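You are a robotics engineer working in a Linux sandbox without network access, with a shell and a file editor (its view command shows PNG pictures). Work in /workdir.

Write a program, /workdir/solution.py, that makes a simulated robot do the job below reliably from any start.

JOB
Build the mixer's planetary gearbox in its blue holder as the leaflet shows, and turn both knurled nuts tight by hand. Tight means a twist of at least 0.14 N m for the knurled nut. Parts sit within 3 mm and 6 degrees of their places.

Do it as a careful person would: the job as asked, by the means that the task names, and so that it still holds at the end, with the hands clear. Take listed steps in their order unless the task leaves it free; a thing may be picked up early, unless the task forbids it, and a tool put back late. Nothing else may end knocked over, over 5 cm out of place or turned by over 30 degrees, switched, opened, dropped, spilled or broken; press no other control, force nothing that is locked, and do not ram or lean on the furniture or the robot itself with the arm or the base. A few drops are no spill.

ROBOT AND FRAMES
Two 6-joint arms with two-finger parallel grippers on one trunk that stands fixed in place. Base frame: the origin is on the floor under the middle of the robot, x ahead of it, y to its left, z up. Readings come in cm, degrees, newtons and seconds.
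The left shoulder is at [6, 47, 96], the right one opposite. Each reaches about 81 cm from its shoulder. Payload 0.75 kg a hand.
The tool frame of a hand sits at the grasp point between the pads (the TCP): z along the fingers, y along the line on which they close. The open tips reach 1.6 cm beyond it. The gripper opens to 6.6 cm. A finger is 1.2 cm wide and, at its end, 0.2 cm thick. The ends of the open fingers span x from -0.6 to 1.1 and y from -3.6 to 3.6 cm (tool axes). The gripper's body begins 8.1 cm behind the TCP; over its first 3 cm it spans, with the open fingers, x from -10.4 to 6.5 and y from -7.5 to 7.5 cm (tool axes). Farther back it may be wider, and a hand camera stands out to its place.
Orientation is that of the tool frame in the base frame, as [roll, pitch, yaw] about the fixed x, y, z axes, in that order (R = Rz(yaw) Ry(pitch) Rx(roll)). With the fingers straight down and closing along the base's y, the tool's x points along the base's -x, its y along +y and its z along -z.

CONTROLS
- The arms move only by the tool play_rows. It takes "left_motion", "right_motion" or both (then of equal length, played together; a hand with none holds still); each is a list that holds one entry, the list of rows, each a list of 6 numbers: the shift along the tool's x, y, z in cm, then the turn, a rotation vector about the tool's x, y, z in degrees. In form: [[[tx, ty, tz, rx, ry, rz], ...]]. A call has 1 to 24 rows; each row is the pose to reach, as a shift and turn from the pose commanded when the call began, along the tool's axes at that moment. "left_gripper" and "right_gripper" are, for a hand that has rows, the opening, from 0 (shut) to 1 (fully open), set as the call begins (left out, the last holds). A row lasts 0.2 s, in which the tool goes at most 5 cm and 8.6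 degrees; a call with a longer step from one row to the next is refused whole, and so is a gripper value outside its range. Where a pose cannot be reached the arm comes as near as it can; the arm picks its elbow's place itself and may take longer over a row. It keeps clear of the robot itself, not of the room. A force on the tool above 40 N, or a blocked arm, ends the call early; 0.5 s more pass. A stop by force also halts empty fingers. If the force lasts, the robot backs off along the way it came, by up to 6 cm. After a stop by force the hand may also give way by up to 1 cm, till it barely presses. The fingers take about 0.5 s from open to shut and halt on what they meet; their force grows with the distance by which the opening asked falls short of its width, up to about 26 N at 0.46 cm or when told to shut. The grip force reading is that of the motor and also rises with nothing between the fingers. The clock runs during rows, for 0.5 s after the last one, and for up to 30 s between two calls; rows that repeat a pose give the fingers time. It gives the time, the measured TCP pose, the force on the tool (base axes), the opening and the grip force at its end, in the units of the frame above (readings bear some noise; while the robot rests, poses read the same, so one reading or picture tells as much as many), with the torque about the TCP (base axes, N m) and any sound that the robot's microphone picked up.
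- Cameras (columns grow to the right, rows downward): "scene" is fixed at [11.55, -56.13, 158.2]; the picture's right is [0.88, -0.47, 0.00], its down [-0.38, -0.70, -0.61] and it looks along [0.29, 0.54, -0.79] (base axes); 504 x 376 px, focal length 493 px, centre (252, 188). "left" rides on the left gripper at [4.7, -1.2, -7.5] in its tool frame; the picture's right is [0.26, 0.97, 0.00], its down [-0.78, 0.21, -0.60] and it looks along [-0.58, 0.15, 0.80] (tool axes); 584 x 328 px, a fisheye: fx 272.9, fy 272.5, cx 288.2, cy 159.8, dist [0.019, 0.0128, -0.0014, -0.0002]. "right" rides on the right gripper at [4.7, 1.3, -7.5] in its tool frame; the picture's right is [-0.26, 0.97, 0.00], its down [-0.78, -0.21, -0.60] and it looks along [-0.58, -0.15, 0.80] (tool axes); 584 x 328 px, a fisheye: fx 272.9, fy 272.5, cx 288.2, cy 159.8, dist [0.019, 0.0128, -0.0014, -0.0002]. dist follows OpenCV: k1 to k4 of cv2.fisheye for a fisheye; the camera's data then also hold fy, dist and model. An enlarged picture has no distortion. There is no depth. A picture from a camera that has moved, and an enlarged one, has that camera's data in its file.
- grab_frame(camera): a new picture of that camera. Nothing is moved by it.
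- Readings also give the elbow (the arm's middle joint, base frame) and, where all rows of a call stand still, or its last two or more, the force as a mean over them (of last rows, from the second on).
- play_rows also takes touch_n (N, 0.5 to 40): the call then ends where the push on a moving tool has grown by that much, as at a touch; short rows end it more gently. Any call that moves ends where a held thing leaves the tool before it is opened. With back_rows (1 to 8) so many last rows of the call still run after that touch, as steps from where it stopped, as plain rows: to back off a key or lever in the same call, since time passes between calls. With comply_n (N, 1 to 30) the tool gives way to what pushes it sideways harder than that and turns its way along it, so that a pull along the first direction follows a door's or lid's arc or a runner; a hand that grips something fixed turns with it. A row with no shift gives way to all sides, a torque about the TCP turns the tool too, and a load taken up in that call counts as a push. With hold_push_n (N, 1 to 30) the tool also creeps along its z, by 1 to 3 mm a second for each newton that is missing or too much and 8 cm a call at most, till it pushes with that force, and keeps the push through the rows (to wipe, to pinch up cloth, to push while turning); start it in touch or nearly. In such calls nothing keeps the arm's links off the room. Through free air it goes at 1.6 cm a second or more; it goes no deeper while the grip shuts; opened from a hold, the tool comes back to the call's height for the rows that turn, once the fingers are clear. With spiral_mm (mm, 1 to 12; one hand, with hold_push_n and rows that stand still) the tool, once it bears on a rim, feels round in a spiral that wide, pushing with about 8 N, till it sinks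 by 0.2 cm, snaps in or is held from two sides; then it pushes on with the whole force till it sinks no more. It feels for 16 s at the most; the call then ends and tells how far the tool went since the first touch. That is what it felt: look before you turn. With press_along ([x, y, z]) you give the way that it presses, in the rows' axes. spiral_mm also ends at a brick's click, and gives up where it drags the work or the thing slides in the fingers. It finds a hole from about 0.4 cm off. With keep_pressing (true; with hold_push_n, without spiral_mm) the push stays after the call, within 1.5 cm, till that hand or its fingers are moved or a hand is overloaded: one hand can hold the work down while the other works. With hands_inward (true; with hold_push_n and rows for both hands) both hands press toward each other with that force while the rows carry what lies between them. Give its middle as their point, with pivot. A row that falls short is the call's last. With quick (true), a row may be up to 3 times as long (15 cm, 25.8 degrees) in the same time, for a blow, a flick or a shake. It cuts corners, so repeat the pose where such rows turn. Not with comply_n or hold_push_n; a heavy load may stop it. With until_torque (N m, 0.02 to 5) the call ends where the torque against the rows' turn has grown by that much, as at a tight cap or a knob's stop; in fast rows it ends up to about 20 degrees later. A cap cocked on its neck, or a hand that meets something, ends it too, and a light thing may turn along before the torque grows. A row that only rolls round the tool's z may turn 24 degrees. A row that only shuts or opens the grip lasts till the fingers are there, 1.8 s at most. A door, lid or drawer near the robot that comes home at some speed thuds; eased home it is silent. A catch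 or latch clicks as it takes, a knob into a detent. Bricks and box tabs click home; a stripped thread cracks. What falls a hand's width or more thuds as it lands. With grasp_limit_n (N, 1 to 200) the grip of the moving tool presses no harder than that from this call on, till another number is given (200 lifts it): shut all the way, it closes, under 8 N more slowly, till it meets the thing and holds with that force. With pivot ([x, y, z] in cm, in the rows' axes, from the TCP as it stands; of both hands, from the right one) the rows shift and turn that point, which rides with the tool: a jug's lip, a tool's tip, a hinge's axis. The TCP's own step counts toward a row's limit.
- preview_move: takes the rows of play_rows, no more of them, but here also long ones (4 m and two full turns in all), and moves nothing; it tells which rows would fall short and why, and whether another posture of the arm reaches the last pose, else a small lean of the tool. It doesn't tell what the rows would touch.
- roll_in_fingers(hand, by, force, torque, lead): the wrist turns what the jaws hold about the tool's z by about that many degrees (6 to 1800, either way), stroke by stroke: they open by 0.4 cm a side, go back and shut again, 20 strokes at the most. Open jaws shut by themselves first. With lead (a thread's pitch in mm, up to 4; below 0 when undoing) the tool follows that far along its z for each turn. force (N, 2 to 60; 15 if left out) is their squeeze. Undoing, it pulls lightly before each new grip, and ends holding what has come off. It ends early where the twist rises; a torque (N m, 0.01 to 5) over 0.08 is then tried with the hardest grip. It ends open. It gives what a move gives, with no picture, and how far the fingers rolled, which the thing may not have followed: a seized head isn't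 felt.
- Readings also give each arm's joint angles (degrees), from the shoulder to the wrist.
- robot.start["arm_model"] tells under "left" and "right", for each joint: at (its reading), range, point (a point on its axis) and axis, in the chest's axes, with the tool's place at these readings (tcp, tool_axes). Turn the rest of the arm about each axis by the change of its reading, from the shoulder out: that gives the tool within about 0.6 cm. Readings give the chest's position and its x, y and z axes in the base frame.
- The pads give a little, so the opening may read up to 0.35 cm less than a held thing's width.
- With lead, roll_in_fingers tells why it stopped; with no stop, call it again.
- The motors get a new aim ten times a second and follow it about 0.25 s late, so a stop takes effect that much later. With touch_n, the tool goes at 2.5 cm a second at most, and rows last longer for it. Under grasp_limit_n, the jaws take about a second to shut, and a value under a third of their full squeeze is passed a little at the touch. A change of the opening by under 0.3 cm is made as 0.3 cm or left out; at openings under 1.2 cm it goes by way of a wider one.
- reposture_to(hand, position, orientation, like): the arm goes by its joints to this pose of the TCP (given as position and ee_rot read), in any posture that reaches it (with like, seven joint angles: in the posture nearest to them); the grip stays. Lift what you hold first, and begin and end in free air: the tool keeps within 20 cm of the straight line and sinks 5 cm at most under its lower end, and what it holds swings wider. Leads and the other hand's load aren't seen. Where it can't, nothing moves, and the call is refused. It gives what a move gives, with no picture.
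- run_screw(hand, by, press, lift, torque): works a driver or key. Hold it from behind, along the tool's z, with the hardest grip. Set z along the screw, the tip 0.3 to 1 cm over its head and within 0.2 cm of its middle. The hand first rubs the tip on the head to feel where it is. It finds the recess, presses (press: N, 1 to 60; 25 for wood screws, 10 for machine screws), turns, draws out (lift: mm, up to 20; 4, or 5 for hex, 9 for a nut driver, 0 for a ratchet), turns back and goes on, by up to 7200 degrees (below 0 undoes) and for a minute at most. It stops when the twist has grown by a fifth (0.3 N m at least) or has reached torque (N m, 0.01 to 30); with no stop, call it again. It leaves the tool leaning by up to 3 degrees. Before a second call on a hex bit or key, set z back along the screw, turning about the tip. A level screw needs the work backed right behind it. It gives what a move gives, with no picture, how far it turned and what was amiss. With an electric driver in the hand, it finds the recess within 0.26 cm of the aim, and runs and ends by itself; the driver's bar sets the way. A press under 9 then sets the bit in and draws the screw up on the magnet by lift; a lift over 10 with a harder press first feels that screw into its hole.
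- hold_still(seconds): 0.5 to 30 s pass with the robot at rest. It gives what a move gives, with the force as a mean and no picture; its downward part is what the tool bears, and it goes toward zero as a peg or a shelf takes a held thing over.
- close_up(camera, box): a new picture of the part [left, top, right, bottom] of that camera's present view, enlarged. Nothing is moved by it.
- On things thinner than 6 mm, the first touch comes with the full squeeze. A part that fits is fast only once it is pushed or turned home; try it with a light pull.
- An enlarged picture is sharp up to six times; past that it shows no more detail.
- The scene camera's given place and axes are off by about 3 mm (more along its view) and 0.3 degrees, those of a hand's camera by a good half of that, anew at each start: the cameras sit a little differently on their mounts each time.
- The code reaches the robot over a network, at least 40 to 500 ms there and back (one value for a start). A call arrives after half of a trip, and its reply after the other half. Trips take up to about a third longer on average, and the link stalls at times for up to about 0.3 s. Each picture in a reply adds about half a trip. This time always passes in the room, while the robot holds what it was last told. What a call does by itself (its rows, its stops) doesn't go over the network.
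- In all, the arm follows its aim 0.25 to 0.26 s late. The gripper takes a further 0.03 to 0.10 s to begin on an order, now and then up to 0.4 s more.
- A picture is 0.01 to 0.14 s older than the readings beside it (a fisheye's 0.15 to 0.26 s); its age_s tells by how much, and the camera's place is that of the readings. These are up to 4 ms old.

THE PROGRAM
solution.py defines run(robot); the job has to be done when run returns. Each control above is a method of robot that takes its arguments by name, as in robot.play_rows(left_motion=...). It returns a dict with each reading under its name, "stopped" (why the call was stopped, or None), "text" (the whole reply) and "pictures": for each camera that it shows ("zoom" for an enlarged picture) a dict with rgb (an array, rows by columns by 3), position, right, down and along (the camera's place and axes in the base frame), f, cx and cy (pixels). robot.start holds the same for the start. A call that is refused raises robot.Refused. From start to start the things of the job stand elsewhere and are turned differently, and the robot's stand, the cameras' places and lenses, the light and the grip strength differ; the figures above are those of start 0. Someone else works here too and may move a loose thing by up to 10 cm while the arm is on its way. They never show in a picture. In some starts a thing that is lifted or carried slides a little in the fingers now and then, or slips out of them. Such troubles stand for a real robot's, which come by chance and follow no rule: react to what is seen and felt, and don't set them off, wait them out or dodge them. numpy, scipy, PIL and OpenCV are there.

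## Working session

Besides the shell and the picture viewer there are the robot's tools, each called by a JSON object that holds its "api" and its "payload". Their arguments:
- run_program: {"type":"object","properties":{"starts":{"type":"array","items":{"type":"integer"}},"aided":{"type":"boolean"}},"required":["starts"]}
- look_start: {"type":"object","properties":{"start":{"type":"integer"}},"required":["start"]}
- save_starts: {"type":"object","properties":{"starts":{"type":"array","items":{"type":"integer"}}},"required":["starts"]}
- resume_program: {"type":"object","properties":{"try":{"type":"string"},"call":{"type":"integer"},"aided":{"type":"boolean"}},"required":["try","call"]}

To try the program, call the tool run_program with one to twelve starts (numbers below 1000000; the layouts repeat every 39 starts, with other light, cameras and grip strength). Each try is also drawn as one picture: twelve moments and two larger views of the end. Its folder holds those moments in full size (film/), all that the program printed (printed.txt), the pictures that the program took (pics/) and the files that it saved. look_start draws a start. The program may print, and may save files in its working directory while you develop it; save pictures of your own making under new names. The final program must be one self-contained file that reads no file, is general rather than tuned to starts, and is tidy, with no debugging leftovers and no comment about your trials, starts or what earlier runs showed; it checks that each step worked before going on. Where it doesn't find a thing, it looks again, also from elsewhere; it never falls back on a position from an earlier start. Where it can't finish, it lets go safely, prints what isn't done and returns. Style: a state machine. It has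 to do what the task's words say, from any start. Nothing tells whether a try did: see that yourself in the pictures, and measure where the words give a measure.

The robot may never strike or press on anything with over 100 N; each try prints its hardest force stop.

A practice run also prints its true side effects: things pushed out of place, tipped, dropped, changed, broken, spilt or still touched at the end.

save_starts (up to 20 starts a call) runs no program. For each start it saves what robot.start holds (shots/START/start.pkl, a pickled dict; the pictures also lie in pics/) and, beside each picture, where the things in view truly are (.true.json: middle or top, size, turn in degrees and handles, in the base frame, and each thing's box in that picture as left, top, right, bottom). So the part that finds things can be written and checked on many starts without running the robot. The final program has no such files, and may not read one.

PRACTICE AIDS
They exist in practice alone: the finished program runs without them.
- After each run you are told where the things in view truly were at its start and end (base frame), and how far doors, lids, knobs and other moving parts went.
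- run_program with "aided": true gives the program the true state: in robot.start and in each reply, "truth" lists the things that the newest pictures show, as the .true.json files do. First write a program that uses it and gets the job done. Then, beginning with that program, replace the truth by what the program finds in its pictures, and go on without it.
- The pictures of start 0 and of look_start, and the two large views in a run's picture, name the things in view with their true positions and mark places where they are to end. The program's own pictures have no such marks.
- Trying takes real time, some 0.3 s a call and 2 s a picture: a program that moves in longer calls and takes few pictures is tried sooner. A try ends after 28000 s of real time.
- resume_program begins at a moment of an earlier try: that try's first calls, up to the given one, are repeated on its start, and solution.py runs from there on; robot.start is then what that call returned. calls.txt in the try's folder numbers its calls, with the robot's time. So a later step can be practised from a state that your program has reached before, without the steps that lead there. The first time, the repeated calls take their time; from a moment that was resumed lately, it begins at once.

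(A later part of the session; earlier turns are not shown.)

```bash
cd /workdir; cat src/e_arm.py; cat dev/harness.py; cat dev/n7.py; cat dev/n0.py dev/t1.py
```

```text
# ----------------------------------------------------------------------------------------------
# The arms.
# ----------------------------------------------------------------------------------------------

JOINTS = [0, 1, 3, 4, 5, 6]
SHOULDER = 1
PLAY = np.array([0.3, 1.7, 0.3, 0.3, 0.2, 0.4])  # how far a joint's aim turns back before it follows


class Trouble(Exception):
    """A step did not go as planned."""


class Chain:
    """The angles of an arm's six joints against the pose of its tool."""

    def __init__(self, model, chest):
        at = np.array(model["at"])[JOINTS]
        _, self.shoulder, elbow, _, wrist, _ = np.array(model["point"])[JOINTS] + chest
        self.limits = np.array(model["range"])[JOINTS].T
        self.sense = np.sign(model["axis"][0][2])
        upper = elbow - self.shoulder
        self.upper, self.fore = length(upper), length(wrist - elbow)
        self.hand = length(model["tcp"] + chest - wrist)
        self.crook = math.atan2(upper @ heading(self.sense * at[0]), upper[2]) / RAD - at[1]

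    def forward(self, angles):
        swing, shoulder, elbow, twist, bend, roll = angles
        base = about_z(self.sense * swing)
        fore = base @ about_y(shoulder + elbow)
        tool = fore @ about_z(self.sense * twist) @ about_y(bend) @ about_z(self.sense * roll)
        return pose(self.shoulder + self.upper * base @ about_y(shoulder + self.crook)[:, 2]
                    + self.fore * fore[:, 2] + self.hand * tool[:, 2], tool)

    def backward(self, tool):
        """The angles for a pose, with the elbow up and the wrist bent forward; None if too far."""
        x, y, z = tool[:3, 3] - self.hand * tool[:3, 2] - self.shoulder
        span = math.hypot(x, y, z)
        if not 10 < span < self.upper + self.fore + 2:
            return None
        span = min(span, self.upper + self.fore - 0.2)
        swing = math.atan2(y, x) / RAD
        elbow = math.acos((span ** 2 - self.upper ** 2 - self.fore ** 2) / (2 * self.upper * self.fore))
        shoulder = math.atan2(math.hypot(x, y), z) - math.atan2(
            self.fore * math.sin(elbow), self.upper + self.fore * math.cos(elbow))
        wrist = (about_z(swing) @ about_y((shoulder + elbow) / RAD)).T @ tool[:3, :3]
        return np.array([self.sense * swing, shoulder / RAD - self.crook, elbow / RAD + self.crook,
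                         self.sense * math.atan2(wrist[1, 2], wrist[0, 2]) / RAD,
                         math.acos(min(1.0, wrist[2, 2])) / RAD,
                         self.sense * math.atan2(wrist[2, 1], -wrist[2, 0]) / RAD])

    def nearest(self, tool, angles):
        """The angles for a pose that lies close to the one at the given angles."""
        for _ in range(4):
            rates = self.rates(angles)
            angles = angles + np.linalg.solve(rates.T @ rates + 1e-4 * np.eye(6),
                                              rates.T @ gap(tool, self.forward(angles)))
        return angles

    def rates(self, angles):
        here = self.forward(angles)
        return np.stack([gap(self.forward(angles + step), here) for step in np.eye(6) / 100], 1) * 100


class Arm:
    """One arm. Its motors lag behind their aim and the tool lies off their readings; poses given
    to it and read from it are true ones, as well as the pictures have shown them."""

    def __init__(self, robot, name):
        self.robot, self.name = robot, name
        self.chain = Chain(robot.start["arm_model"][name], np.array(robot.start["chest position"]))
        self.note(robot.start)
        self.aim = self.chain.forward(self.angles)
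        self.lens = View(robot.start["pictures"][name])
        self.given_mount = self.mount = inverse(self.aim) @ self.lens.frame
        self.offsets = np.zeros(6)
        self.correction = np.eye(4)
        self.lag = np.array([-0.1, -1.8, 0.3, 0.0, -0.5, -0.2])
        self.play = PLAY / 2
        self.asked = FULL_OPENING

    def note(self, reply):
        rotation = Rotation.from_euler("xyz", reply[self.name + "_ee_rot"], degrees=True)
        self.angles = self.chain.nearest(pose(reply[self.name + "_position"], rotation.as_matrix()),
                                         np.array(reply[self.name + "_joint angles"])[JOINTS])
        self.opening = reply[self.name + "_opening"]
        self.force = np.array(reply[self.name + "_wrist_force"])
        self.torque = np.array(reply[self.name + "_wrist_torque"])

    @property
    def tool(self):
        return self.tool_at(self.angles)

    def tool_at(self, angles):
        return self.correction @ self.chain.forward(angles + self.offsets)

    def angles_for(self, tool):
        angles = self.chain.backward(inverse(self.correction) @ tool)
        return None if angles is None else angles - self.offsets

    def strain(self, tool):
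        """How awkward a pose is for the arm: 0 at ease, 1 or more where it must not be sent."""
        angles = self.angles_for(tool)
        if angles is None:
            return 9.0
        low, high = self.chain.limits
        room = np.minimum(angles - low, high - angles).min()
        return max(0.0, (12 - room) / 8, (50 - angles[2]) / 24, (30 - angles[4]) / 18,
                   (abs(angles[3]) - 100) / 40)

    def send(self, aims, **options):
        """Send the motors' aim through these poses. Returns why it was stopped, if it was."""
        for first in range(0, len(aims), 24):
            back = inverse(self.aim)
            rows = [[*(back @ aim)[:3, 3].tolist(), *turn_of((back @ aim)[:3, :3]).tolist()]
                    for aim in aims[first:first + 24]]
            reply = self.robot.play_rows(**{self.name + "_motion": [rows]}, **options)
            self.note(reply)
            self.aim = aims[first + len(rows) - 1]
            if reply["stopped"]:
                self.aim = self.chain.forward(self.angles)
                return reply["stopped"]
            if "out of reach" in reply["text"]:
                self.aim_here(reply)
                return "out of reach"
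        return None

    def aim_here(self, reply):
        """Set the motors' aim, which is not known after a row fell short, to where the tool is."""
        self.aim = self.chain.forward(self.angles)
        self.note(self.robot.reposture_to(
            hand=self.name, position=reply[self.name + "_position"],
            orientation=reply[self.name + "_ee_rot"], like=reply[self.name + "_joint angles"]))

    @property
    def lead(self):
        return self.chain.nearest(self.aim, self.angles) - self.angles

    def drive(self, path, **options):
        """Run the joints' aim through these angles."""
        aims = [self.aim]
        for aim in map(self.chain.forward, path):
            start, way = aims[-1], gap(aim, aims[-1])
            count = int(max(length(way[:3]) / 4.8, length(way[3:]) / 8.3)) + 1
            aims += [between(start, aim, (k + 1) / count) for k in range(count)]
        stopped = self.send(aims[1:], **options)
        if stopped:
            self.play = PLAY / 2
            raise Trouble(stopped)

    def follow(self, path, **options):
        """Run the joints through these angles, leading each by its usual lag in the way it goes."""
        aims, last = [], self.angles
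        for angles in path:
            before = self.play
            self.play = np.where(np.abs(angles - last) > 0.015, PLAY * (angles > last), before)
            if abs(self.play - before)[SHOULDER] > 0.6:
                aims.append(last + self.lag + self.play)
            aims.append(angles + self.lag + self.play)
            last = angles
        self.drive(aims, **options)
        self.lag = self.lag + np.clip(last - self.angles, -0.6, 0.6) / 4

    def glide(self, path, pace=1.0, **options):
        """Follow a line of joint angles, easing in and out."""
        path = np.vstack([self.angles, path])
        low, high = self.chain.limits
        if np.abs(np.diff(path, axis=0)).max() > 35 or not ((low < path) & (path < high))[1:].all():
            raise Trouble("the joints cannot follow this way")
        tools = [self.chain.forward(angles) for angles in path]
        ways = np.array([gap(*pair) for pair in itertools.pairwise(tools)])
        marks = np.cumsum(np.r_[0, np.maximum(length(ways[:, :3]) / 3, length(ways[:, 3:]) / 7)])
        marks /= pace
        ease = min(marks[-1] / 2, 1.5)
        count = int(marks[-1] + 2 * ease) + 2
        speed = np.minimum(np.arange(count) + 0.7, np.arange(count)[::-1] + 0.3).clip(0, 2 * ease + 0.01)
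        times = np.cumsum(speed) / speed.sum() * marks[-1]
        self.follow(np.stack([np.interp(times, marks, joint) for joint in path.T], 1), **options)

    def through(self, tools):
        """Joint angles for these poses."""
        path = [self.angles_for(tool) for tool in tools]
        if any(angles is None for angles in path):
            raise Trouble("out of reach")
        return path

    def line(self, start, end):
        """Joint angles along the straight line between two poses."""
        way = gap(end, start)
        count = int(max(length(way[:3]), length(way[3:]) / 3)) + 1
        return self.through(between(start, end, (k + 1) / count) for k in range(count))

    def slide(self, target, pace=0.6, **options):
        self.glide(self.line(self.tool, target), pace, **options)

    def rise(self, height, pace):
        """Go straight up, at first slowly."""
        start = self.tool
        self.slide(shifted(start, UP * 1.2), 0.15)
        self.slide(shifted(start, UP * height), pace)

    def miss(self, target, point):
        """Shift of a point of the tool, and turn, that are left to the target."""
        return np.r_[carry(target, point) - carry(self.tool, point), gap(target, self.tool)[3:]]

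    def approach(self, miss, point, side_lead=0.8):
        """One fine step. A joint that turns back gets lost in its play, so few of them do. The aim
        gets at most so far beside a tool that is held up."""
        if length(miss[:2]) > 4 or length(miss[3:]) > 25:
            raise Trouble("the arm is far from its place")
        rates = self.chain.rates(self.angles + self.offsets)
        rates[:3] += np.cross(rates[3:].T * RAD, self.tool[:3, :3] @ point).T
        weights = np.array([50, 50, 12, 2, 2, 1])
        gains = np.r_[0.65, 0.65, 0.85, [np.clip(length(miss[3:]) / 3, 0.4, 0.9)] * 3]
        weighted = np.vstack([rates * weights[:, None], 1.5 * np.eye(6)])
        wanted = np.r_[miss * weights * gains, np.zeros(6)]
        ways, choices = np.where(self.play > PLAY / 2, 1, -1), []
        for signs in map(np.array, itertools.product((1, -1), repeat=6)):
            amounts, left = nnls(weighted * signs, wanted)
            bother = (signs != ways) @ [2, 9 * (ways[SHOULDER] > 0), 3, 1, 2, 0.1]
            choices.append((left ** 2 + bother, amounts * signs))
        change = min(choices, key=lambda choice: choice[0])[1]
        lead = self.lead - 0.6 * PLAY * ways * (change * ways < -0.01)
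        sideways = rates[:2] @ lead
        if length(sideways) > side_lead:
            lead -= np.linalg.solve(rates, np.r_[sideways - side_lead * unit(sideways), np.zeros(4)])
        if change[SHOULDER] > 0.01:
            lead[SHOULDER] = max(self.lead[SHOULDER], self.lag[SHOULDER] + PLAY[SHOULDER] - 0.4)
        elif change[SHOULDER] < -0.01:
            lead[SHOULDER] = min(self.lead[SHOULDER], self.lag[SHOULDER] + 0.3)
        self.play = np.where(np.abs(change) > 0.01, PLAY * (change > 0), self.play)
        self.drive([self.angles + lead + share * change for share in (0.7, 1)])

    def settle(self, target, point=PINCH, within=0.08, under=0.3):
        """Bring a point of the tool to where it lies in the target pose, or at most so far under."""
        for tried in range(24):
            miss, slack = self.miss(target, point), max(1, tried / 8)
            if (length(miss[:2]) < within * slack and -0.1 < miss[2] / slack < under
                    and length(miss[3:]) < 1.2 * slack):
                return
            if tried % 7 == 4 and length(miss[3:]) > 1.5 * slack:  # fine steps mend no tilt
                self.slide(shifted(target, UP * 0.6), 0.3)
            else:
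                self.approach(np.r_[miss[:2], max(miss[2], -0.4), miss[3:]], point)
        raise Trouble("the arm does not get to its place")

    def relax(self):
        """Take the downward push off the tool."""
        lead = self.lead
        lead[SHOULDER] = min(lead[SHOULDER], self.lag[SHOULDER] + PLAY[SHOULDER] - 0.5)
        self.drive([self.angles + lead])

    def grip(self, opening, force=200):
        self.asked = float(np.clip(opening, 0, FULL_OPENING))
        return self.send([self.aim], grasp_limit_n=force,
                         **{self.name + "_gripper": self.asked / FULL_OPENING})

    def holds(self, kind):
        return self.asked == 0 and abs(self.opening + 0.1 - kind.width) < 0.3

    def look(self, point, radius):
        """An enlarged picture of what lies round a point."""
        self.lens.frame = self.tool @ self.mount
        reply = self.robot.close_up(camera=self.name, box=self.lens.box_round(point, radius))
        return self.view_of(reply["pictures"]["zoom"])

    def look_wide(self):
        return self.view_of(self.robot.grab_frame(camera=self.name)["pictures"][self.name])

    def look_at_fingers(self):
        """A picture of the open fingers, placed in the tool's frame."""
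        view = self.look(carry(self.tool, [0.3, 0, 1]), 4.5)
        view.blockers, view.frame = [], self.mount
        return view

    def correct(self, motion, view):
        """Take in that the world appeared in a view as if moved so."""
        back = inverse(motion)
        self.correction = back @ self.correction
        view.frame = back @ view.frame
        view.blockers = [(shape, back @ frame, grow) for shape, frame, grow in view.blockers]

    def view_of(self, picture):
        self.angles = self.chain.nearest(camera_frame(picture) @ inverse(self.given_mount), self.angles)
        view = View(picture, self.tool @ self.mount, self.lens.bench)
        view.blockers.append((fingers(round(self.opening, 1)), self.tool, 0.06))
        return view
# ---- development harness ----
import pickle, time, os, traceback
np.set_printoptions(precision=2, suppress=True, linewidth=220)
class DBG: n=0; views=[]; log=[]; robot=None; t0=time.time(); truth={}; last=None
_print=print; _out=open('notes.txt','w')
def print(*a,**k): _print(*a,**k,file=_out,flush=True)
def note(*a):
    print('%d:'%DBG.n, *[('%.2f'%x if isinstance(x,(float,np.floating)) else x) for x in a])
class Proxy:
    def __init__(s,r): s._r=r; s.start=r.start; s.Refused=r.Refused; s._truth(r.start)
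    def _truth(s,r):
        if r.get('truth'): DBG.last=r['truth']
    def __getattr__(s,name):
        f=getattr(s._r,name)
        def call(**k):
            DBG.n+=1; r=f(**k); s._truth(r)
            ex=[l for l in r['text'].split('\n') if not l.startswith(('left_','right_','chest','time_s','truth')) and 'joints allow' not in l and 'cx and cy' not in l and 'stops so far' not in l]
            if ex and name not in('close_up','grab_frame'): print('%d: !!'%DBG.n,name,ex)
            DBG.log.append(dict(n=DBG.n,name=name,args=k,r={a:b for a,b in r.items() if a not in('pictures','text')}))
            return r
        return call
_init=View.__init__
def _vinit(s,picture,frame=None,bench=None):
    _init(s,picture,frame,picture.get('bench',bench)); s.n=DBG.n; s.marks=[]; s.meta={k:v for k,v in picture.items() if k!='rgb'}; s.meta['bench']=s.bench
    DBG.log.append(dict(view=s.n,meta=s.meta,frame=s.frame))
    flush_views(); DBG.views.append(s)
View.__init__=_vinit
def flush_views(keep=3):
    while len(DBG.views)>keep:
        v=DBG.views.pop(0)
        if not v.marks: continue
        im=cv2.resize((255*(v.rgb/255.)**.8).astype(np.uint8),None,fx=1.5,fy=1.5,interpolation=cv2.INTER_CUBIC)
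        for k,px in enumerate(v.marks[-4:]):
            for u in (px+.5)*1.5-.5: cv2.circle(im,tuple(np.round(u*16).astype(int).tolist()),13,[(255,0,0),(0,255,255),(255,0,255),(255,255,0)][k],-1,cv2.LINE_AA,4)
        cv2.imwrite('dbg_%04d.jpg'%v.n,im[...,::-1])
_fit=fit
def fit(views,bodies,pivot,spread,others=(),*a,**k):
    r=_fit(views,bodies,pivot,spread,others,*a,**k)
    for v in views:
        key=tuple(id(b[0]) for b in bodies); px=v.edges([(s,r.motion@f) for s,f in bodies],others)[1]
        if getattr(v,'key',None)==key:
            if r.match>=v.best: v.marks[-1]=px; v.best=r.match
        else: v.marks.append(px); v.key=key; v.best=r.match
        DBG.log.append(dict(fit=v.n,meta=v.meta,frame=v.frame,bodies=[(shape_name(s),f) for s,f in bodies],others=[(shape_name(s),f,g) for s,f,g in [*others,*v.blockers]],motion=r.motion,match=r.match))
    return r
KINDS_BY={'gearbox housing':HOUSING,'large ball bearing':LARGE_BEARING,'output carrier':OUTPUT_CARRIER,'steel planet gear':STEEL_PLANET,'tall black ring gear':TALL_RING,'black planet carrier':BLACK_CARRIER,'bronze planet gear':BRONZE_PLANET,'short bronze ring gear':SHORT_RING,'motor pinion':PINION,'gearbox end cover':COVER,'small ball bearing':SMALL_BEARING,'knurled nut':NUT}
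def shape_name(s):
    for n,k in globals().items():
        if k is s or (isinstance(k,Kind) and k.shape is s): return n
    return round(2*abs(s.corners[0][0][1]),1) if len(s.corners)==6 else None
def true_thing(x):
    k=KINDS_BY[x['name']]; return Thing(k,pose([*x['centre'][:2],x['foot_top_z'][0]],yaw=x['yaw']+90*k.eared))
def show_truth(kind):
    for x in DBG.last or []:
        if KINDS_BY.get(x['name']) is kind: print('   truth',x['centre'],x['foot_top_z'],'yaw',x['yaw'],'tilt',x['tilt'])
def dump(job):
    flush_views(0); pickle.dump(DBG.log,open('log.pkl','wb')); _print('real %.0f s, cpu %.0f s, calls %d'%(time.time()-DBG.t0,time.process_time(),DBG.n))
_drive=Arm.drive
def _d(s,path,**k):
    q0=s.angles.copy(); l0=s.lead; pl=s.play.copy()
    try: return _drive(s,path,**k)
    finally: DBG.log.append(dict(drive=DBG.n,arm=s.name,q0=q0,lead0=l0,aim=np.array(path[-1]),q=s.angles.copy(),lead=s.lead,lag=s.lag.copy(),play=pl,force=s.force,n=len(path)))
Arm.drive=_d
class _P(pickle.Pickler):
    def persistent_id(s,o):
        if isinstance(o,Proxy): return ('robot',)
        if isinstance(o,(Kind,enum.Enum)) or (isinstance(o,Shape) and o is HOLDER) or (isinstance(o,type) and o.__module__==__name__):
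            if isinstance(o,enum.Enum): return ('e',type(o).__name__,o.name)
            for n,k in globals().items():
                if k is o: return ('g',n)
        if isinstance(o,View): return ('view',getattr(o,'role','scene'),o.meta)
class _U(pickle.Unpickler):
    def persistent_load(s,p):
        if p[0]=='robot': return DBG.robot
        if p[0]=='g': return globals()[p[1]]
        if p[0]=='e': return globals()[p[1]][p[2]]
        return View({**p[2],'rgb':np.zeros((328,584,3) if p[2].get('model')=='fisheye' else (376,504,3),np.uint8)})
def checkpoint(job):
    with open('state_%04d.pkl'%DBG.n,'wb') as f: _P(f).dump((DBG.n,job))
def restore():
    import io,base64
    DBG.n,job=_U(io.BytesIO(base64.b64decode(RESUME))).load()
    for k,v in dict(turned=0,stroke=None,failed=[],failed_strokes=[],doubts=[],interrupted=State.CHOOSE).items(): job.__dict__.setdefault(k,v)
    job.plan=None; upgrade(job); return job
def upgrade(job):
    o=job.world
    if not hasattr(o,'own'):
        w=job.world=World(o.holder); w.things=o.things; k=o.green.shape[1]; w.green[:,-k:]=o.green; w.bench[:,-k:]=o.bench; w.raise_walls()
    job.world.__dict__.setdefault('lost',[])
    return job
RESUME=None
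# experiments on the slip torque, measured by the nut's true yaw
class X: yaw=None; total=0
def true_yaw(job,expect=0):
    arm=job.arm; mid=NUT.middle(job.rest); out=unit((mid-job.world.holder[:3,3])*(1,1,0))
    for k in (2.0,2.8,1.2):
        v=arm.look(mid+out*k+UP*.5,0.5)
        xs=[x for x in DBG.last or [] if x['name']=='knurled nut' and length(np.array(x['centre'][:2])-mid[:2])<1.5]
        if xs:
            y=xs[0]['yaw']
            if X.yaw is not None: X.total+=expect+wrap(X.yaw-y-expect)
            X.yaw=y; return X.total
    return float('nan')
_screw=Job.screw
_turn=Job.turn_nut
def _t(job,force=200):
    if X.yaw is None: true_yaw(job); note('YAW0',X.yaw); X.t0=job.turned
    return _turn(job,force)
Job.turn_nut=_t
def session(job,label,lean=None,first=None,depth=.45,dx=0,err=(0,0),force=200,span=30,pace=1.,n=6,undo=2,each=False):
    arm,st=job.arm,job.stroke; lean=st.lean if lean is None else lean; first=st.first if first is None else first
    def tool(share,h=0,plain=False):
        t=tool_for(NUT,job.rest,lean,first-share*span)
        if plain: return shifted(t,UP*(h-.45))
        return shifted(t@pose((dx,0,0)),UP*(h-depth)+np.r_[err,0])
    def play(a,b,p=1.,**k): arm.glide(arm.through(tool(s,**k) for s in np.linspace(a,b,16)[1:]),p)
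    def roll(): return -arm.torque@arm.chain.forward(arm.angles)[:3,2]
    try:
        arm.slide(tool(1,1.0),.4); job.watch_nut(); arm.settle(tool(1,plain=True),under=.2)
        for k in range(undo):
            arm.settle(tool(1,plain=True),within=.15,under=.2); arm.grip(0); play(1,0,plain=True); arm.grip(2.8)
            if k<undo-1: play(0,1,plain=True)
        y0=true_yaw(job,-25*undo); out=[]
        arm.settle(tool(0),within=.15,under=.2); play(0,1,pace); i0,z0=roll(),arm.torque[2]; play(1,0)
        for k in range(n):
            arm.settle(tool(0),within=.15,under=.2); arm.grip(0,force); play(0,1,pace)
            s='%.2f/%.2f'%(roll()-i0,arm.torque[2]-z0); o=arm.opening; F=DBG.log[-2]['r'][arm.name+'_finger_force'] if 'r' in DBG.log[-2] else -1
            arm.grip(2.8); play(1,0)
            if each or k==n-1 or k==n-3: s+='@%.0f'%true_yaw(job,10)
            out.append(s)
        print('RES',label,arm.name,lean,first,'F',F,'op',o,'from %.0f'%y0,*out)
    except Trouble as t:
        print('RES',label,'trouble',t); arm.send([arm.aim]); arm.grip(2.8)
def _tight(job):
    note('run down',true_yaw(job,job.turned-X.t0),job.turned)
    job.reach_nut([30],.45,2.8); st=job.stroke
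    session(job,'plain',undo=0,n=12,each=True)
    for f in (5,10,15): session(job,'force %d'%f,force=f,undo=3 if f==5 else 1,n=5,each=True)
    session(job,'plain',undo=1,each=True)
    for dx in (-.4,.4): session(job,'dx %.1f'%dx,dx=dx)
    for d in (0.1,.7): session(job,'depth %.2f'%d,depth=d)
    session(job,'slow',pace=.3)
    for e in ((.2,0),(-.2,0),(0,.2),(0,-.2)): session(job,'err %s'%(e,),err=e)
    for lean in (-25,0,15): session(job,'lean',lean=lean)
    session(job,'plain')
    raise Stop
Job.tighten=_tight
def nut_truth(job,tag):
    for x in DBG.last or []:
        if x['name']=='knurled nut' and length(np.array(x['centre'][:2])-job.seat[:2,3])<2: print('   ',tag,'truth',x['centre'],x['foot_top_z'],'yaw',x['yaw'],'tilt',x['tilt'])
UPTO=19
def judge(job):
    thing=job.plan.thing
    xs=[x for x in DBG.last or [] if KINDS_BY.get(x['name']) is thing.kind]
    x=min(xs,key=lambda x:length(np.array(x['centre'])-thing.middle),default=None)
    if x is None: return
    ok=x['tilt']<4 and abs(x['foot_top_z'][0]-job.seat[2,3])<.35
    print('   TRUTH',x['centre'],x['foot_top_z'],'tilt',x['tilt'],'seat z %.2f'%job.seat[2,3],'' if ok else 'BAD')
class Stop(Exception): pass
_next=Job.next_step
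def _n(job): judge(job); return _next(job)
Job.next_step=_n
_choose=Job.choose
def _c(job):
    if getattr(job,'judged',None)!=len(job.built):
        job.judged=len(job.built); checkpoint(job); note('T',len(job.built),'%.0f'%(time.time()-DBG.t0))
        if not job.built: note('STOCK',[(t.kind.name,t.frame[:3,3].round(1).tolist(),round(tilt_of(t.frame))) for t in job.world.things if t.frame[2,3]>74.01 or tipped(t.frame)],len(job.world.things),[k.name for k in job.lacking()])
    if len(job.built)>=UPTO: raise Stop
    return _choose(job)
Job.choose=_c
def run(robot):
    DBG.robot=robot=Proxy(robot); job=restore() if RESUME else Job(robot)
    try: job.run()
    except Stop: pass
    except Exception: traceback.print_exc()
    finally: _print('built',len(job.built),job.doubts); dump(job)
```

```bash
cd /workdir; sed -n 322,396p src/h_job.py; cat src/f_world.py
```

```text
            thing.frame, self.grip = frame, inverse(arm.tool) @ frame
        return match > 0.4

    def check_grip(self, view):
        if not (self.arm.holds(self.plan.thing.kind) and self.follow_grip(view)):
            raise Trouble(f"the {self.plan.thing.kind.name} is not in the fingers as it should be")

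    # Putting it in -----------------------------------------------------------------------------

    def sight_gearbox(self, height, search=0.0):
        """Look at the gearbox; correct how the arm stands to it, and how its parts have turned. Once
        the arm knows about where it stands, a poor match, as of a tilted gearbox, changes nothing."""
        arm, thing = self.arm, self.plan.thing
        point = self.seat[:3, 3] + UP * height
        view = arm.look(point, 5.5)
        in_front = [(thing.kind.shape, thing.frame if self.grip is None else arm.tool @ self.grip, 0.08)]
        for reach in (search, search + 1):
            match, motion, frames = fit_gearbox(view, self.world.holder, self.built, in_front, point, reach)
            if match > (0.3 if search else 0.42):
                arm.correct(motion, view)
                for part, frame in zip(self.built, frames):
                    part.frame = pose([*frame[:2, 3], part.frame[2, 3]], yaw=yaw_of(frame))
                return view
        if search:
            raise Trouble("the gearbox does not look as it should")
        return view

    def carrying_to(self, goal, height):
        """The tool's pose that holds the part so high over its goal."""
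        plan, kind = self.plan, self.plan.thing.kind
        turned = yaw_of(inverse(goal) @ tool_for(kind, goal, plan.lean, plan.place_yaw) @ self.grip)
        turned = 180 * round(turned / 180) if kind.eared else turned
        return shifted(goal, UP * height) @ pose(yaw=turned) @ inverse(self.grip)

    def lower(self):
        """Feed the held part down. Where it is held up at the entry, feel round under a light push."""
        arm, step = self.arm, self.step
        free, touches, held_at, height = [arm.force[2]], 0, np.inf, np.inf
        trace = []
        for count in range(80):
            guided = height < step.entry - 0.35  # then it is the gripped end that has to be steered
            point = carry(self.grip, UP * step.kind.grip * guided)
            miss = arm.miss(self.carrying_to(self.seat, step.release), point)
            height, aside = step.release - miss[2], length(miss[:2])
            push, inside = arm.force[2] - np.median(free), height < step.entry - 0.5
            trace.append("%.2f/%.2f/%.0f" % (height - step.entry, aside, push))
            if height < held_at - 0.25:
                touches, held_at = 0, height
            nearly = -miss[2] < np.clip((step.entry - step.release) / 3, 0.13, 0.25)
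            if miss[2] > -0.06 or touches > (2 if nearly else 8 if inside else 26):
                break
            if push > (4.5 if inside and not nearly else 2.5) and height < step.entry + 0.3:
                touches += 1
                if touches > 3 and not inside:
                    miss[:2] += heading(55.0 * touches)[:2] * min(0.2, 0.02 + 0.012 * touches)
                miss[2] = np.clip((push - (7 if inside else 5)) / 25, -0.08, 0.15)
            elif height > step.entry - 0.15 and not nearly:
                miss[2] = -np.clip(height - step.entry - 0.1, 0.2 if aside < 0.08 + count / 300 else 0.02, 0.3)
            else:
                miss[2] = max(miss[2] - 0.05, -0.4)
                miss[:2] *= max(0, 1 - 0.05 / aside)
            if height > step.entry + 0.15:
                free.append(arm.force[2])
            arm.approach(miss, point, 0.55 if guided else 0.8)
        note("down", *trace, "left", height - step.release)
        if push > 2.5:
            arm.relax()
        if height < step.entry - 0.35 and step.kind in (BLACK_CARRIER, BRONZE_PLANET):
            self.centre_carrier()

    def centre_carrier(self):
        """The black carrier floats between the planets, and the next ring only goes over it while it
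        is on the axis. Bring it there by the part in the fingers."""
        floating, foot = self.built[8:], self.grip[:3, 3]
        if floating:
# ----------------------------------------------------------------------------------------------
# What is known of the bench, and how the gripper gets at things on it.
# ----------------------------------------------------------------------------------------------

TRAVEL = BENCH + 13.5
DOWN = np.diag([-1.0, 1, -1])
WORK_AREA = ((-24, 24), (-59, 40))  # ahead of and to the left of the holder
BORDER = -43  # to the right of this lie the things of another job
CELL = 0.4


def leaflet_corners(foot, right, left):
    return [(foot + x, y, BENCH + z) for y in (right, left) for x, z in ((0, 0), (15, 27), (25, 0))]


@dataclass(eq=False)
class Thing:
    kind: Kind
    frame: np.ndarray
    fitted: bool = False
    set_aside: bool = False

    @property
    def body(self):
        return self.kind.shape, self.frame

    @property
    def middle(self):
        return self.kind.middle(self.frame)

    def clashes(self, other):
        """Whether the two cannot both be there."""
        apart = length((self.middle - other.middle)[:2])
        if self.kind is other.kind:
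            return apart < max(1.7, 0.7 * self.kind.width)
        alike = abs(self.kind.height - other.kind.height) < 2 or tipped(self.frame) or tipped(other.frame)
        return apart < 1.2 and alike and BLOCK not in (self.kind, other.kind)


class World:
    def __init__(self, holder):
        self.holder = holder
        self.things = []
        self.lost = []  # things that were not there when the hand came for them
        ahead, across = (np.arange(*ends, CELL) for ends in WORK_AREA)
        self.cells = np.stack(np.broadcast_arrays(ahead[:, None], across, 0), -1) + holder[:3, 3]
        self.green = np.zeros(self.cells.shape[:2], bool)
        self.bench = self.green.copy()
        self.own = self.cells[..., 1] > holder[1, 3] + BORDER
        self.clutter = Shape().box((0, 150), (-150, holder[1, 3] + BORDER), (0, BENCH + 5.5))
        self.searched = self.own
        self.raise_walls()

    def note_bench(self, view):
        """Take in where a view shows the bare bench."""
        green = view.sample(view.project(self.cells), view.colours["green"].astype(np.float32)) > 0.9
        green[green] = view.sees(self.cells[green])
        self.green |= ndimage.binary_opening(green)
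        if self.green.any():
            rim = cv2.convexHull(np.argwhere(self.green)[:, ::-1].astype(np.int32))
            self.bench = cv2.fillConvexPoly(self.green.astype(np.uint8), rim, 1) > 0
        self.raise_walls()

    def raise_walls(self):
        """Leaflets stand in a row behind the holder, except where the bench was seen to go on, and for
        a few cm beyond its end. A wall is behind them."""
        xs, ys = self.cells[:, 0, 0], self.cells[0, :, 1]
        ends = np.where(self.green, xs[:, None], 0).max(0)[np.abs(ys - self.holder[1, 3]) < 14]
        foot = self.holder[0, 3] + np.clip(np.percentile(ends, 70) - self.holder[0, 3], 8.5, 11)
        gaps = self.green[(xs > foot + 2.5) & (xs < foot + 11)].sum(0) > 1
        beyond = ndimage.binary_dilation(~self.green.any(0), iterations=4)
        gaps = ndimage.binary_dilation(gaps, iterations=12, mask=beyond)
        edges = np.r_[-150, ys, 150]
        self.leaflets, self.foot = Shape(), foot
        for run, in ndimage.find_objects(ndimage.label(~np.r_[False, gaps, False])[0]):
            right, left = edges[run][[0, -1]]
            if left - right > 9:
                self.leaflets.hull(leaflet_corners(foot, right, left))
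        self.walls = Shape().box((0, 150), (-150, 150), (0, BENCH)).box((-40, 18), (-70, 70), (0, 89))
        self.walls.box((foot + 19.5, 150), (-150, 150), (0, 200))
        self.walls.box((xs[0], 150), (ys[-1], 150), (0, BENCH + 7))
        self.walls.hulls += self.leaflets.hulls

    def on_bench(self, places):
        cells = np.round((places[..., :2] - self.cells[0, 0, :2]) / CELL).astype(int) + 1
        rows, columns = np.moveaxis(np.clip(cells, 0, np.array(self.bench.shape) + 1), -1, 0)
        return np.pad(self.bench & self.searched, 1)[rows, columns]

    def gearbox(self):
        return [(HOLDER, self.holder)] + [thing.body for thing in self.things if thing.fitted]

    def loose(self):
        return [thing for thing in self.things if not thing.fitted and thing.kind is not BLOCK]

    def in_holder(self, thing):
        return length((thing.middle - self.holder[:3, 3])[:2]) < 4.5 and thing.frame[2, 3] > BENCH + 0.7

    def hinders(self, thing, wanted):
        """Whether a loose thing stands on a wanted one, or stands tall beside the holder."""
        if length((thing.middle - self.holder[:3, 3])[:2]) < 8 and thing.kind.heights(thing.frame)[1] > BENCH + 2.6:
            return True
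        return not tipped(thing.frame) and self.support(thing.kind, thing.frame[:3, 3])[0] in wanted

    def bodies(self, but=None):
        return [(HOLDER, self.holder)] + [thing.body for thing in self.things if thing is not but]

    def enter(self, thing):
        """Note a loose thing, in the place of whatever was believed to lie there."""
        self.things = [other for other in self.things if other.fitted or not thing.clashes(other)] + [thing]

    def forget(self, *things):
        self.things = [thing for thing in self.things if thing not in things]
        self.lost += things

    def times_lost(self, thing):
        """How often the hand has come in vain for such a thing at this place."""
        return sum(thing.clashes(other) and tipped(thing.frame) == tipped(other.frame) for other in self.lost)

    def foreign(self, thing, missed):
        """Whether what looks like a part rather is one of the other job's things."""
        beyond = thing.frame[1, 3] < self.holder[1, 3] + BORDER
        return beyond and (thing.kind not in missed or self.times_lost(thing) > 0)

    def support(self, kind, place):
        """What a part that stands over this place rests on, if not the bench, and at what height."""
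        for thing in self.things:
            x, y, _ = carry(inverse(thing.frame), place)
            if thing.kind is BLOCK and abs(x) < 2.3 and abs(y) < 9.6:
                return thing, BENCH + (2.0 if kind is BLACK_CARRIER else BLOCK.height)
            if (thing.kind.reversible and not thing.fitted and kind.height > 2.5 and kind is not BLOCK
                    and math.hypot(x, y) < thing.kind.width / 2 + 0.1):
                return thing, thing.frame[2, 3] + thing.kind.height
        x, y, _ = carry(inverse(self.holder), place)
        return None, BENCH + 0.6 * (abs(x) < 4.3 and abs(y) < 5.6)

    def drop(self, kind, frame):
        """How far a part in this pose is above the bench, the holder's plate or the block."""
        skin = carry(frame, kind.shape.skin)
        floor = np.full(len(skin), BENCH)
        blocks = [(thing.frame, (2.3, 9.6), BLOCK.height) for thing in self.things if thing.kind is BLOCK]
        for base, half, height in [(self.holder, (4.2, 5.5), 0.6), *blocks]:
            over = (np.abs(carry(inverse(base), skin)[:, :2]) < np.array(half) - 0.2).all(1)
            floor[over & (height < 1 or over.mean() > 0.5)] = BENCH + height
        return (skin[:, 2] - floor).min()

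    def laid_down(self, kind, frame):
        """How a part comes to rest when it is let go in this pose."""
        tilt = kind.lying[0] if kind.lying and tipped(frame) and not kind.reversible else 0
        frame = tilted_to(frame, tilt, kind.middle(frame))
        return shifted(frame, -UP * self.drop(kind, frame))

    def obstacles(self, place, but=None):
        """Points on everything that stands round a place."""
        points = np.vstack([carry(frame, shape.skin) for shape, frame in self.bodies(but)])
        away = length(points[:, :2] - place[:2])
        return points[(away < 22) & (points[:, 2] > place[2] - 2.5)]

    def clearance(self, tool, opening, points):
        """The gripper's room, less an allowance that grows with the distance from its tips."""
        hand = fingers(round(opening, 1))
        corners = np.vstack(hand.corners + PALM.corners)
        reach, upper = length(corners - PINCH), corners[:, 2] < -4
        corners = carry(tool, corners)
        room = (self.walls.distance(corners) - 0.07 * reach)[reach > opening / 2 + 2].min()
        room = max(room, room / 8 + 0.085)  # at need, a part of that allowance is given up
        room = self.clutter.distance(corners[upper]).min(initial=room)
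        local = carry(inverse(tool), points[points[:, 2] > corners[:, 2].min() - 0.03])
        allowance = 0.04 * np.maximum(1.6 - local[:, 2], 0)
        for shape, near in ((hand, (np.abs(local[:, 0]) < 4.2) & (local[:, 2] < 2.6)),
                            (PALM, local[:, 2] < -5.5)):
            near &= np.abs(local[:, 1]) < 8.5
            room = (shape.distance(local[near]) - allowance[near]).min(initial=room)
        return room


def grasp(kind, lean, yaw):
    """The tool's pose in the frame of a part that it holds. The fingers lean about the line on
    which they close: with the camera below them for a positive lean, else with it above."""
    rotation = about_z(yaw) @ about_y(-lean) @ DOWN
    to_corner = np.clip(lean / 75, -0.2, 0.2)
    height = kind.grip + 0.5 * abs(math.cos(lean * RAD)) + (0.5 - abs(to_corner)) * abs(math.sin(lean * RAD))
    return pose(UP * height - rotation @ (PINCH + (to_corner, 0, 0)), rotation)


def tool_for(kind, frame, lean, yaw):
    """The tool's pose that holds a part in this pose, with the fingertips clear of what it lies on."""
    tool = (frame if kind.eared else unspun(frame)) @ grasp(kind, lean, yaw)
    if tipped(frame):
        return shifted(tool, UP * max(0, kind.heights(frame)[0] + 0.12 - carry(tool, TIP_CORNERS)[:, 2].min()))
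    return tool


def squared(grip, kind):
    """Where the shutting pads bring a part that stands so in the tool's frame."""
    pinch = carry(grip, UP * (kind.grip + 0.3))
    tilt = np.cross(grip[:3, 2], grip[:3, 2] * (1, 0, 1)) / RAD
    return nudge(np.r_[0, -pinch[1], 0, tilt], pinch) @ grip


def stances(world, arm, thing, frame, opening, rise, leans=range(-50, 51, 5)):
    """The cost of each lean and yaw at which the arm can hold a part in this pose."""
    kind, costs = thing.kind, {}
    points = world.obstacles(carry(frame, UP * kind.grip), thing)
    if kind.eared:
        ears = length(kind.shape.skin[:, :2]) > kind.width / 2 + 0.15
        points = np.vstack([points, carry(frame, kind.shape.skin[ears])])
    # Only under a wide part that lies on its side is there room for one finger to be the lower.
    yaws = [yaw for yaw in range(0, 360, 10)
            if kind.eared or not on_its_side(frame) or abs(wrap(yaw, 180)) <= 30 * (kind.width > 4)]
    for lean, yaw in itertools.product(leans, yaws):
        tool = tool_for(kind, frame, lean, yaw)
        strain = max(arm.strain(tool), arm.strain(shifted(tool, UP * rise)))
        if strain < 1:
            room = min(world.clearance(tool, width, points)
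                       for width in {opening, kind.width if kind.eared else opening})
            if room > 0.03:
                costs[lean, yaw] = 2 * strain ** 2 + 12 * max(0, 0.6 - room) ** 2 + awkward(tool)
    return costs


def lean_of(tool):
    return math.atan2(-tool[2, 0], -tool[2, 2]) / RAD


def awkward(tool):
    """The camera sees best from straight above, and the fingers hold best when upright."""
    lean = lean_of(tool)
    return (((lean + 26) / 40) ** 2 + (lean / 32) ** 2) / 2 + 6 * tool[2, 1] ** 2


@dataclass
class Plan:
    arm: Arm
    thing: Thing
    goal: np.ndarray
    lean: float
    pick_yaw: float
    place_yaw: float
    cost: float = 0.0
    fits: bool = False  # whether the part goes into the gearbox, or is only set aside

    def likeness(self, other):
        turns = wrap(np.array([self.pick_yaw - other.pick_yaw, self.place_yaw - other.place_yaw]))
        return (self.arm is other.arm) * np.exp(-((self.lean - other.lean) / 15) ** 2 - (turns / 40) ** 2).sum()


def cheapest(plans):
    return min(filter(None, plans), key=lambda plan: plan.cost, default=None)


def plan_transfer(world, arms, thing, start, goal, rise, failed, held=None):
    """The easiest way, unlike the failed ones, to take a part, unless it is held, to the goal."""
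    kind, plans = thing.kind, []
    leans = [lean for lean in range(-150, 151, 5)
             if all(abs(abs(lean) - tilt_of(frame)) < 53 + 10 * tipped(start) for frame in (start, goal))]
    for arm in arms:
        if held:
            picks = {(held.lean, held.pick_yaw): 0}
        else:
            picks = stances(world, arm, thing, start, open_for(kind), 5, leans)
        places = stances(world, arm, thing, goal, kind.width + 0.5, rise, sorted({lean for lean, _ in picks}))
        for (lean, pick_yaw), (same, place_yaw) in itertools.product(picks, places):
            if lean == same and not (kind.eared and (pick_yaw - place_yaw) % 180):
                plan = Plan(arm, thing, goal, lean, pick_yaw, place_yaw)
                plan.cost = picks[lean, pick_yaw] + places[lean, place_yaw] + sum(map(plan.likeness, failed))
                plans.append(plan)
    return cheapest(plans)


def roomy_places(world, thing):
    """Places on the bench, the best first, where a part has room round it."""
    free = world.bench & world.own
    free[world.cells[..., 0] > world.foot - 6] = False
    for shape, frame in world.bodies(thing):
        cells = np.round((carry(frame, shape.skin)[:, :2] - world.cells[0, 0, :2]) / CELL).astype(int)
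        free[tuple(np.clip(cells, 0, np.array(free.shape) - 1).T)] = False
    room = ndimage.distance_transform_edt(np.pad(free, 1))[1:-1, 1:-1] * CELL - thing.kind.size / 2
    away = length((world.cells - world.holder[:3, 3])[..., :2])
    merit = np.where((room > 1.5) & (away > 11), np.minimum(room, 5) - away / 15, -np.inf)
    while merit.max() > -np.inf:
        place = world.cells[np.unravel_index(merit.argmax(), merit.shape)]
        merit[length(world.cells - place) < 6] = -np.inf
        yield place


def plan_aside(world, arms, thing, failed, held=None, onward=None):
    """A way to bring a part to a roomy place on the bench: upright, else leaning so that it falls
    upright, else on its side. With onward, only to poses for which that gives a further plan."""
    kind = thing.kind
    rounds = [[about_z(yaw) for yaw in ((0, 45, 90, 135) if kind.eared else (0,))]]
    if tipped(thing.frame) or held and abs(held.lean) > 30:
        tilt = 30 if kind.reversible else kind.lying[0] if kind.lying else 0
        if tilt_of(thing.frame) > 115:
            tilt = min(90, tilt + 38)
        rounds.append([about_z(yaw) @ about_y(tilt) for yaw in range(0, 360, 45)])
        if kind is OUTPUT_CARRIER and tipped(thing.frame):  # it hardly stands on its shaft
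            rounds.reverse()
    for turns, place in itertools.product(rounds, list(itertools.islice(roomy_places(world, thing), 8))):
        plans = []
        for turned in turns:
            goal = pose(rotation=turned)
            goal = shifted(goal, place - kind.middle(goal) * (1, 1, 0) - UP * kind.heights(goal)[0])
            plan = plan_transfer(world, arms, thing, thing.frame, goal, 5, failed, held)
            if plan and onward:
                further = onward(thing, world.laid_down(kind, goal))
                plan = further and replace(plan, cost=plan.cost + further.cost)
            plans.append(plan)
        if any(plans):
            return cheapest(plans)
    return None


@dataclass
class Stroke:
    """The clockwise way of the fingers round a nut."""

    arm: Arm
    lean: float
    first: float
    span: float
    depth: float  # how much lower than to carry it they grip
    opening: float  # on the way back
    cost: float
    drift: np.ndarray = field(default_factory=lambda: np.zeros(3))  # of the arm's readings, by its end

    def tool(self, nut, share=0.0, height=0.0):
        tool = tool_for(NUT, nut, self.lean, self.first - share * self.span)
        return shifted(tool, UP * (height - self.depth) + share * self.drift)

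    def play(self, nut, start, end):
        self.arm.glide(self.arm.through(self.tool(nut, share) for share in np.linspace(start, end, 16)[1:]))


def plan_stroke(world, arms, nut, seat, spans, depth, opening, failed):
    """The longest easy stroke round a nut. A deep grip holds best with the fingers upright."""
    strokes = []
    for arm in arms:
        costs = stances(world, arm, nut, shifted(seat, -UP * depth), opening, 3)
        angles = {stance: arm.angles_for(tool_for(NUT, seat, *stance)) for stance in costs}
        for (lean, first), span in itertools.product(costs, spans):
            way = [(lean, yaw % 360) for yaw in range(first - span, first + 1, 10)]
            worst = max(costs.get(stance, np.inf) for stance in way)
            if worst < np.inf and np.abs(np.diff([angles[stance] for stance in way], axis=0)).max() < 20:
                tried = sum(other.arm is arm and abs(other.lean - lean) < 12 for other in failed)
                cost = 300 / span + worst + tried + depth * (lean / 10) ** 2
                strokes.append(Stroke(arm, lean, first, span, depth, opening, cost))
    if not strokes:
        raise Trouble("there is no room to turn the nut")
    return cheapest(strokes)


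def open_for(kind):
    return min(kind.width + 1.6, FULL_OPENING)


def lifted(arm, angles, level):
    """Raise the arm at its shoulder till the whole gripper is above a level."""
    angles = angles.copy()
    for _ in range(3):
        points = carry(arm.tool_at(angles), HAND_CORNERS)
        lowest = points[points[:, 2].argmin()]
        angles[SHOULDER] -= max(0, level - lowest[2]) / length((lowest - arm.chain.shoulder)[:2]) / RAD
    return angles


def drawn_back(arm, angles, foot):
    """Draw the arm back till the whole gripper is before the row of leaflets."""
    for _ in range(2):
        x, _, z = carry(arm.tool_at(angles), HAND_CORNERS).T
        depth = (x - foot - (z - BENCH) * 15 / 27)[z < BENCH + 31].max(initial=-9) + 4
        if depth > 0:
            angles = angles + np.r_[np.linalg.solve(arm.chain.rates(angles)[:3, :3], (-depth, 0, 0)), 0, 0, 0]
    return angles


def travel(arm, target, foot, hang=0.0, **options):
    """Go over everything on the bench, and before the leaflets, to a pose."""
    start, (end,) = arm.angles, arm.through([target])
    count = int(np.abs(end - start).max() / 5) + 2
    over = [lifted(arm, angles, TRAVEL + hang) for angles in np.linspace(start, end, count)]
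    path = [start, over[0], *(drawn_back(arm, angles, foot) for angles in over), over[-1], end]
    arm.glide([angles for pair in itertools.pairwise(path) for angles in np.linspace(*pair, 4)[1:]], **options)


def viewpoint(arm, point, lean, yaw, distance):
    """The tool's pose from which its camera sees a point just ahead of the fingertips."""
    rotation = about_z(yaw) @ about_y(-lean) @ DOWN
    eye = arm.mount[:3, 3]
    return pose(point - rotation @ (eye + unit(np.array([1.0, 0, 1.6]) - eye) * distance), rotation)


def bearing(arm, point):
    way = point - arm.chain.shoulder
    return math.atan2(way[1], way[0]) / RAD


def find_viewpoint(world, arm, point, distance, lean, turned):
    """The viewpoint nearest to the wished lean and turn from the arm's own line, or None."""
    choices = sorted(itertools.product(range(-50, 51, 5), range(-90, 91, 10)),
                     key=lambda choice: math.hypot(choice[0] - lean, (choice[1] - turned) / 2))
    points = world.obstacles(point)
    for lean, turned in choices:
        tool = viewpoint(arm, point, lean, bearing(arm, point) + turned + 180 * (lean < 0), distance)
        if arm.strain(tool) < 0.7 and world.clearance(tool, FULL_OPENING, points) > 2.5:
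            return tool
    return None
```

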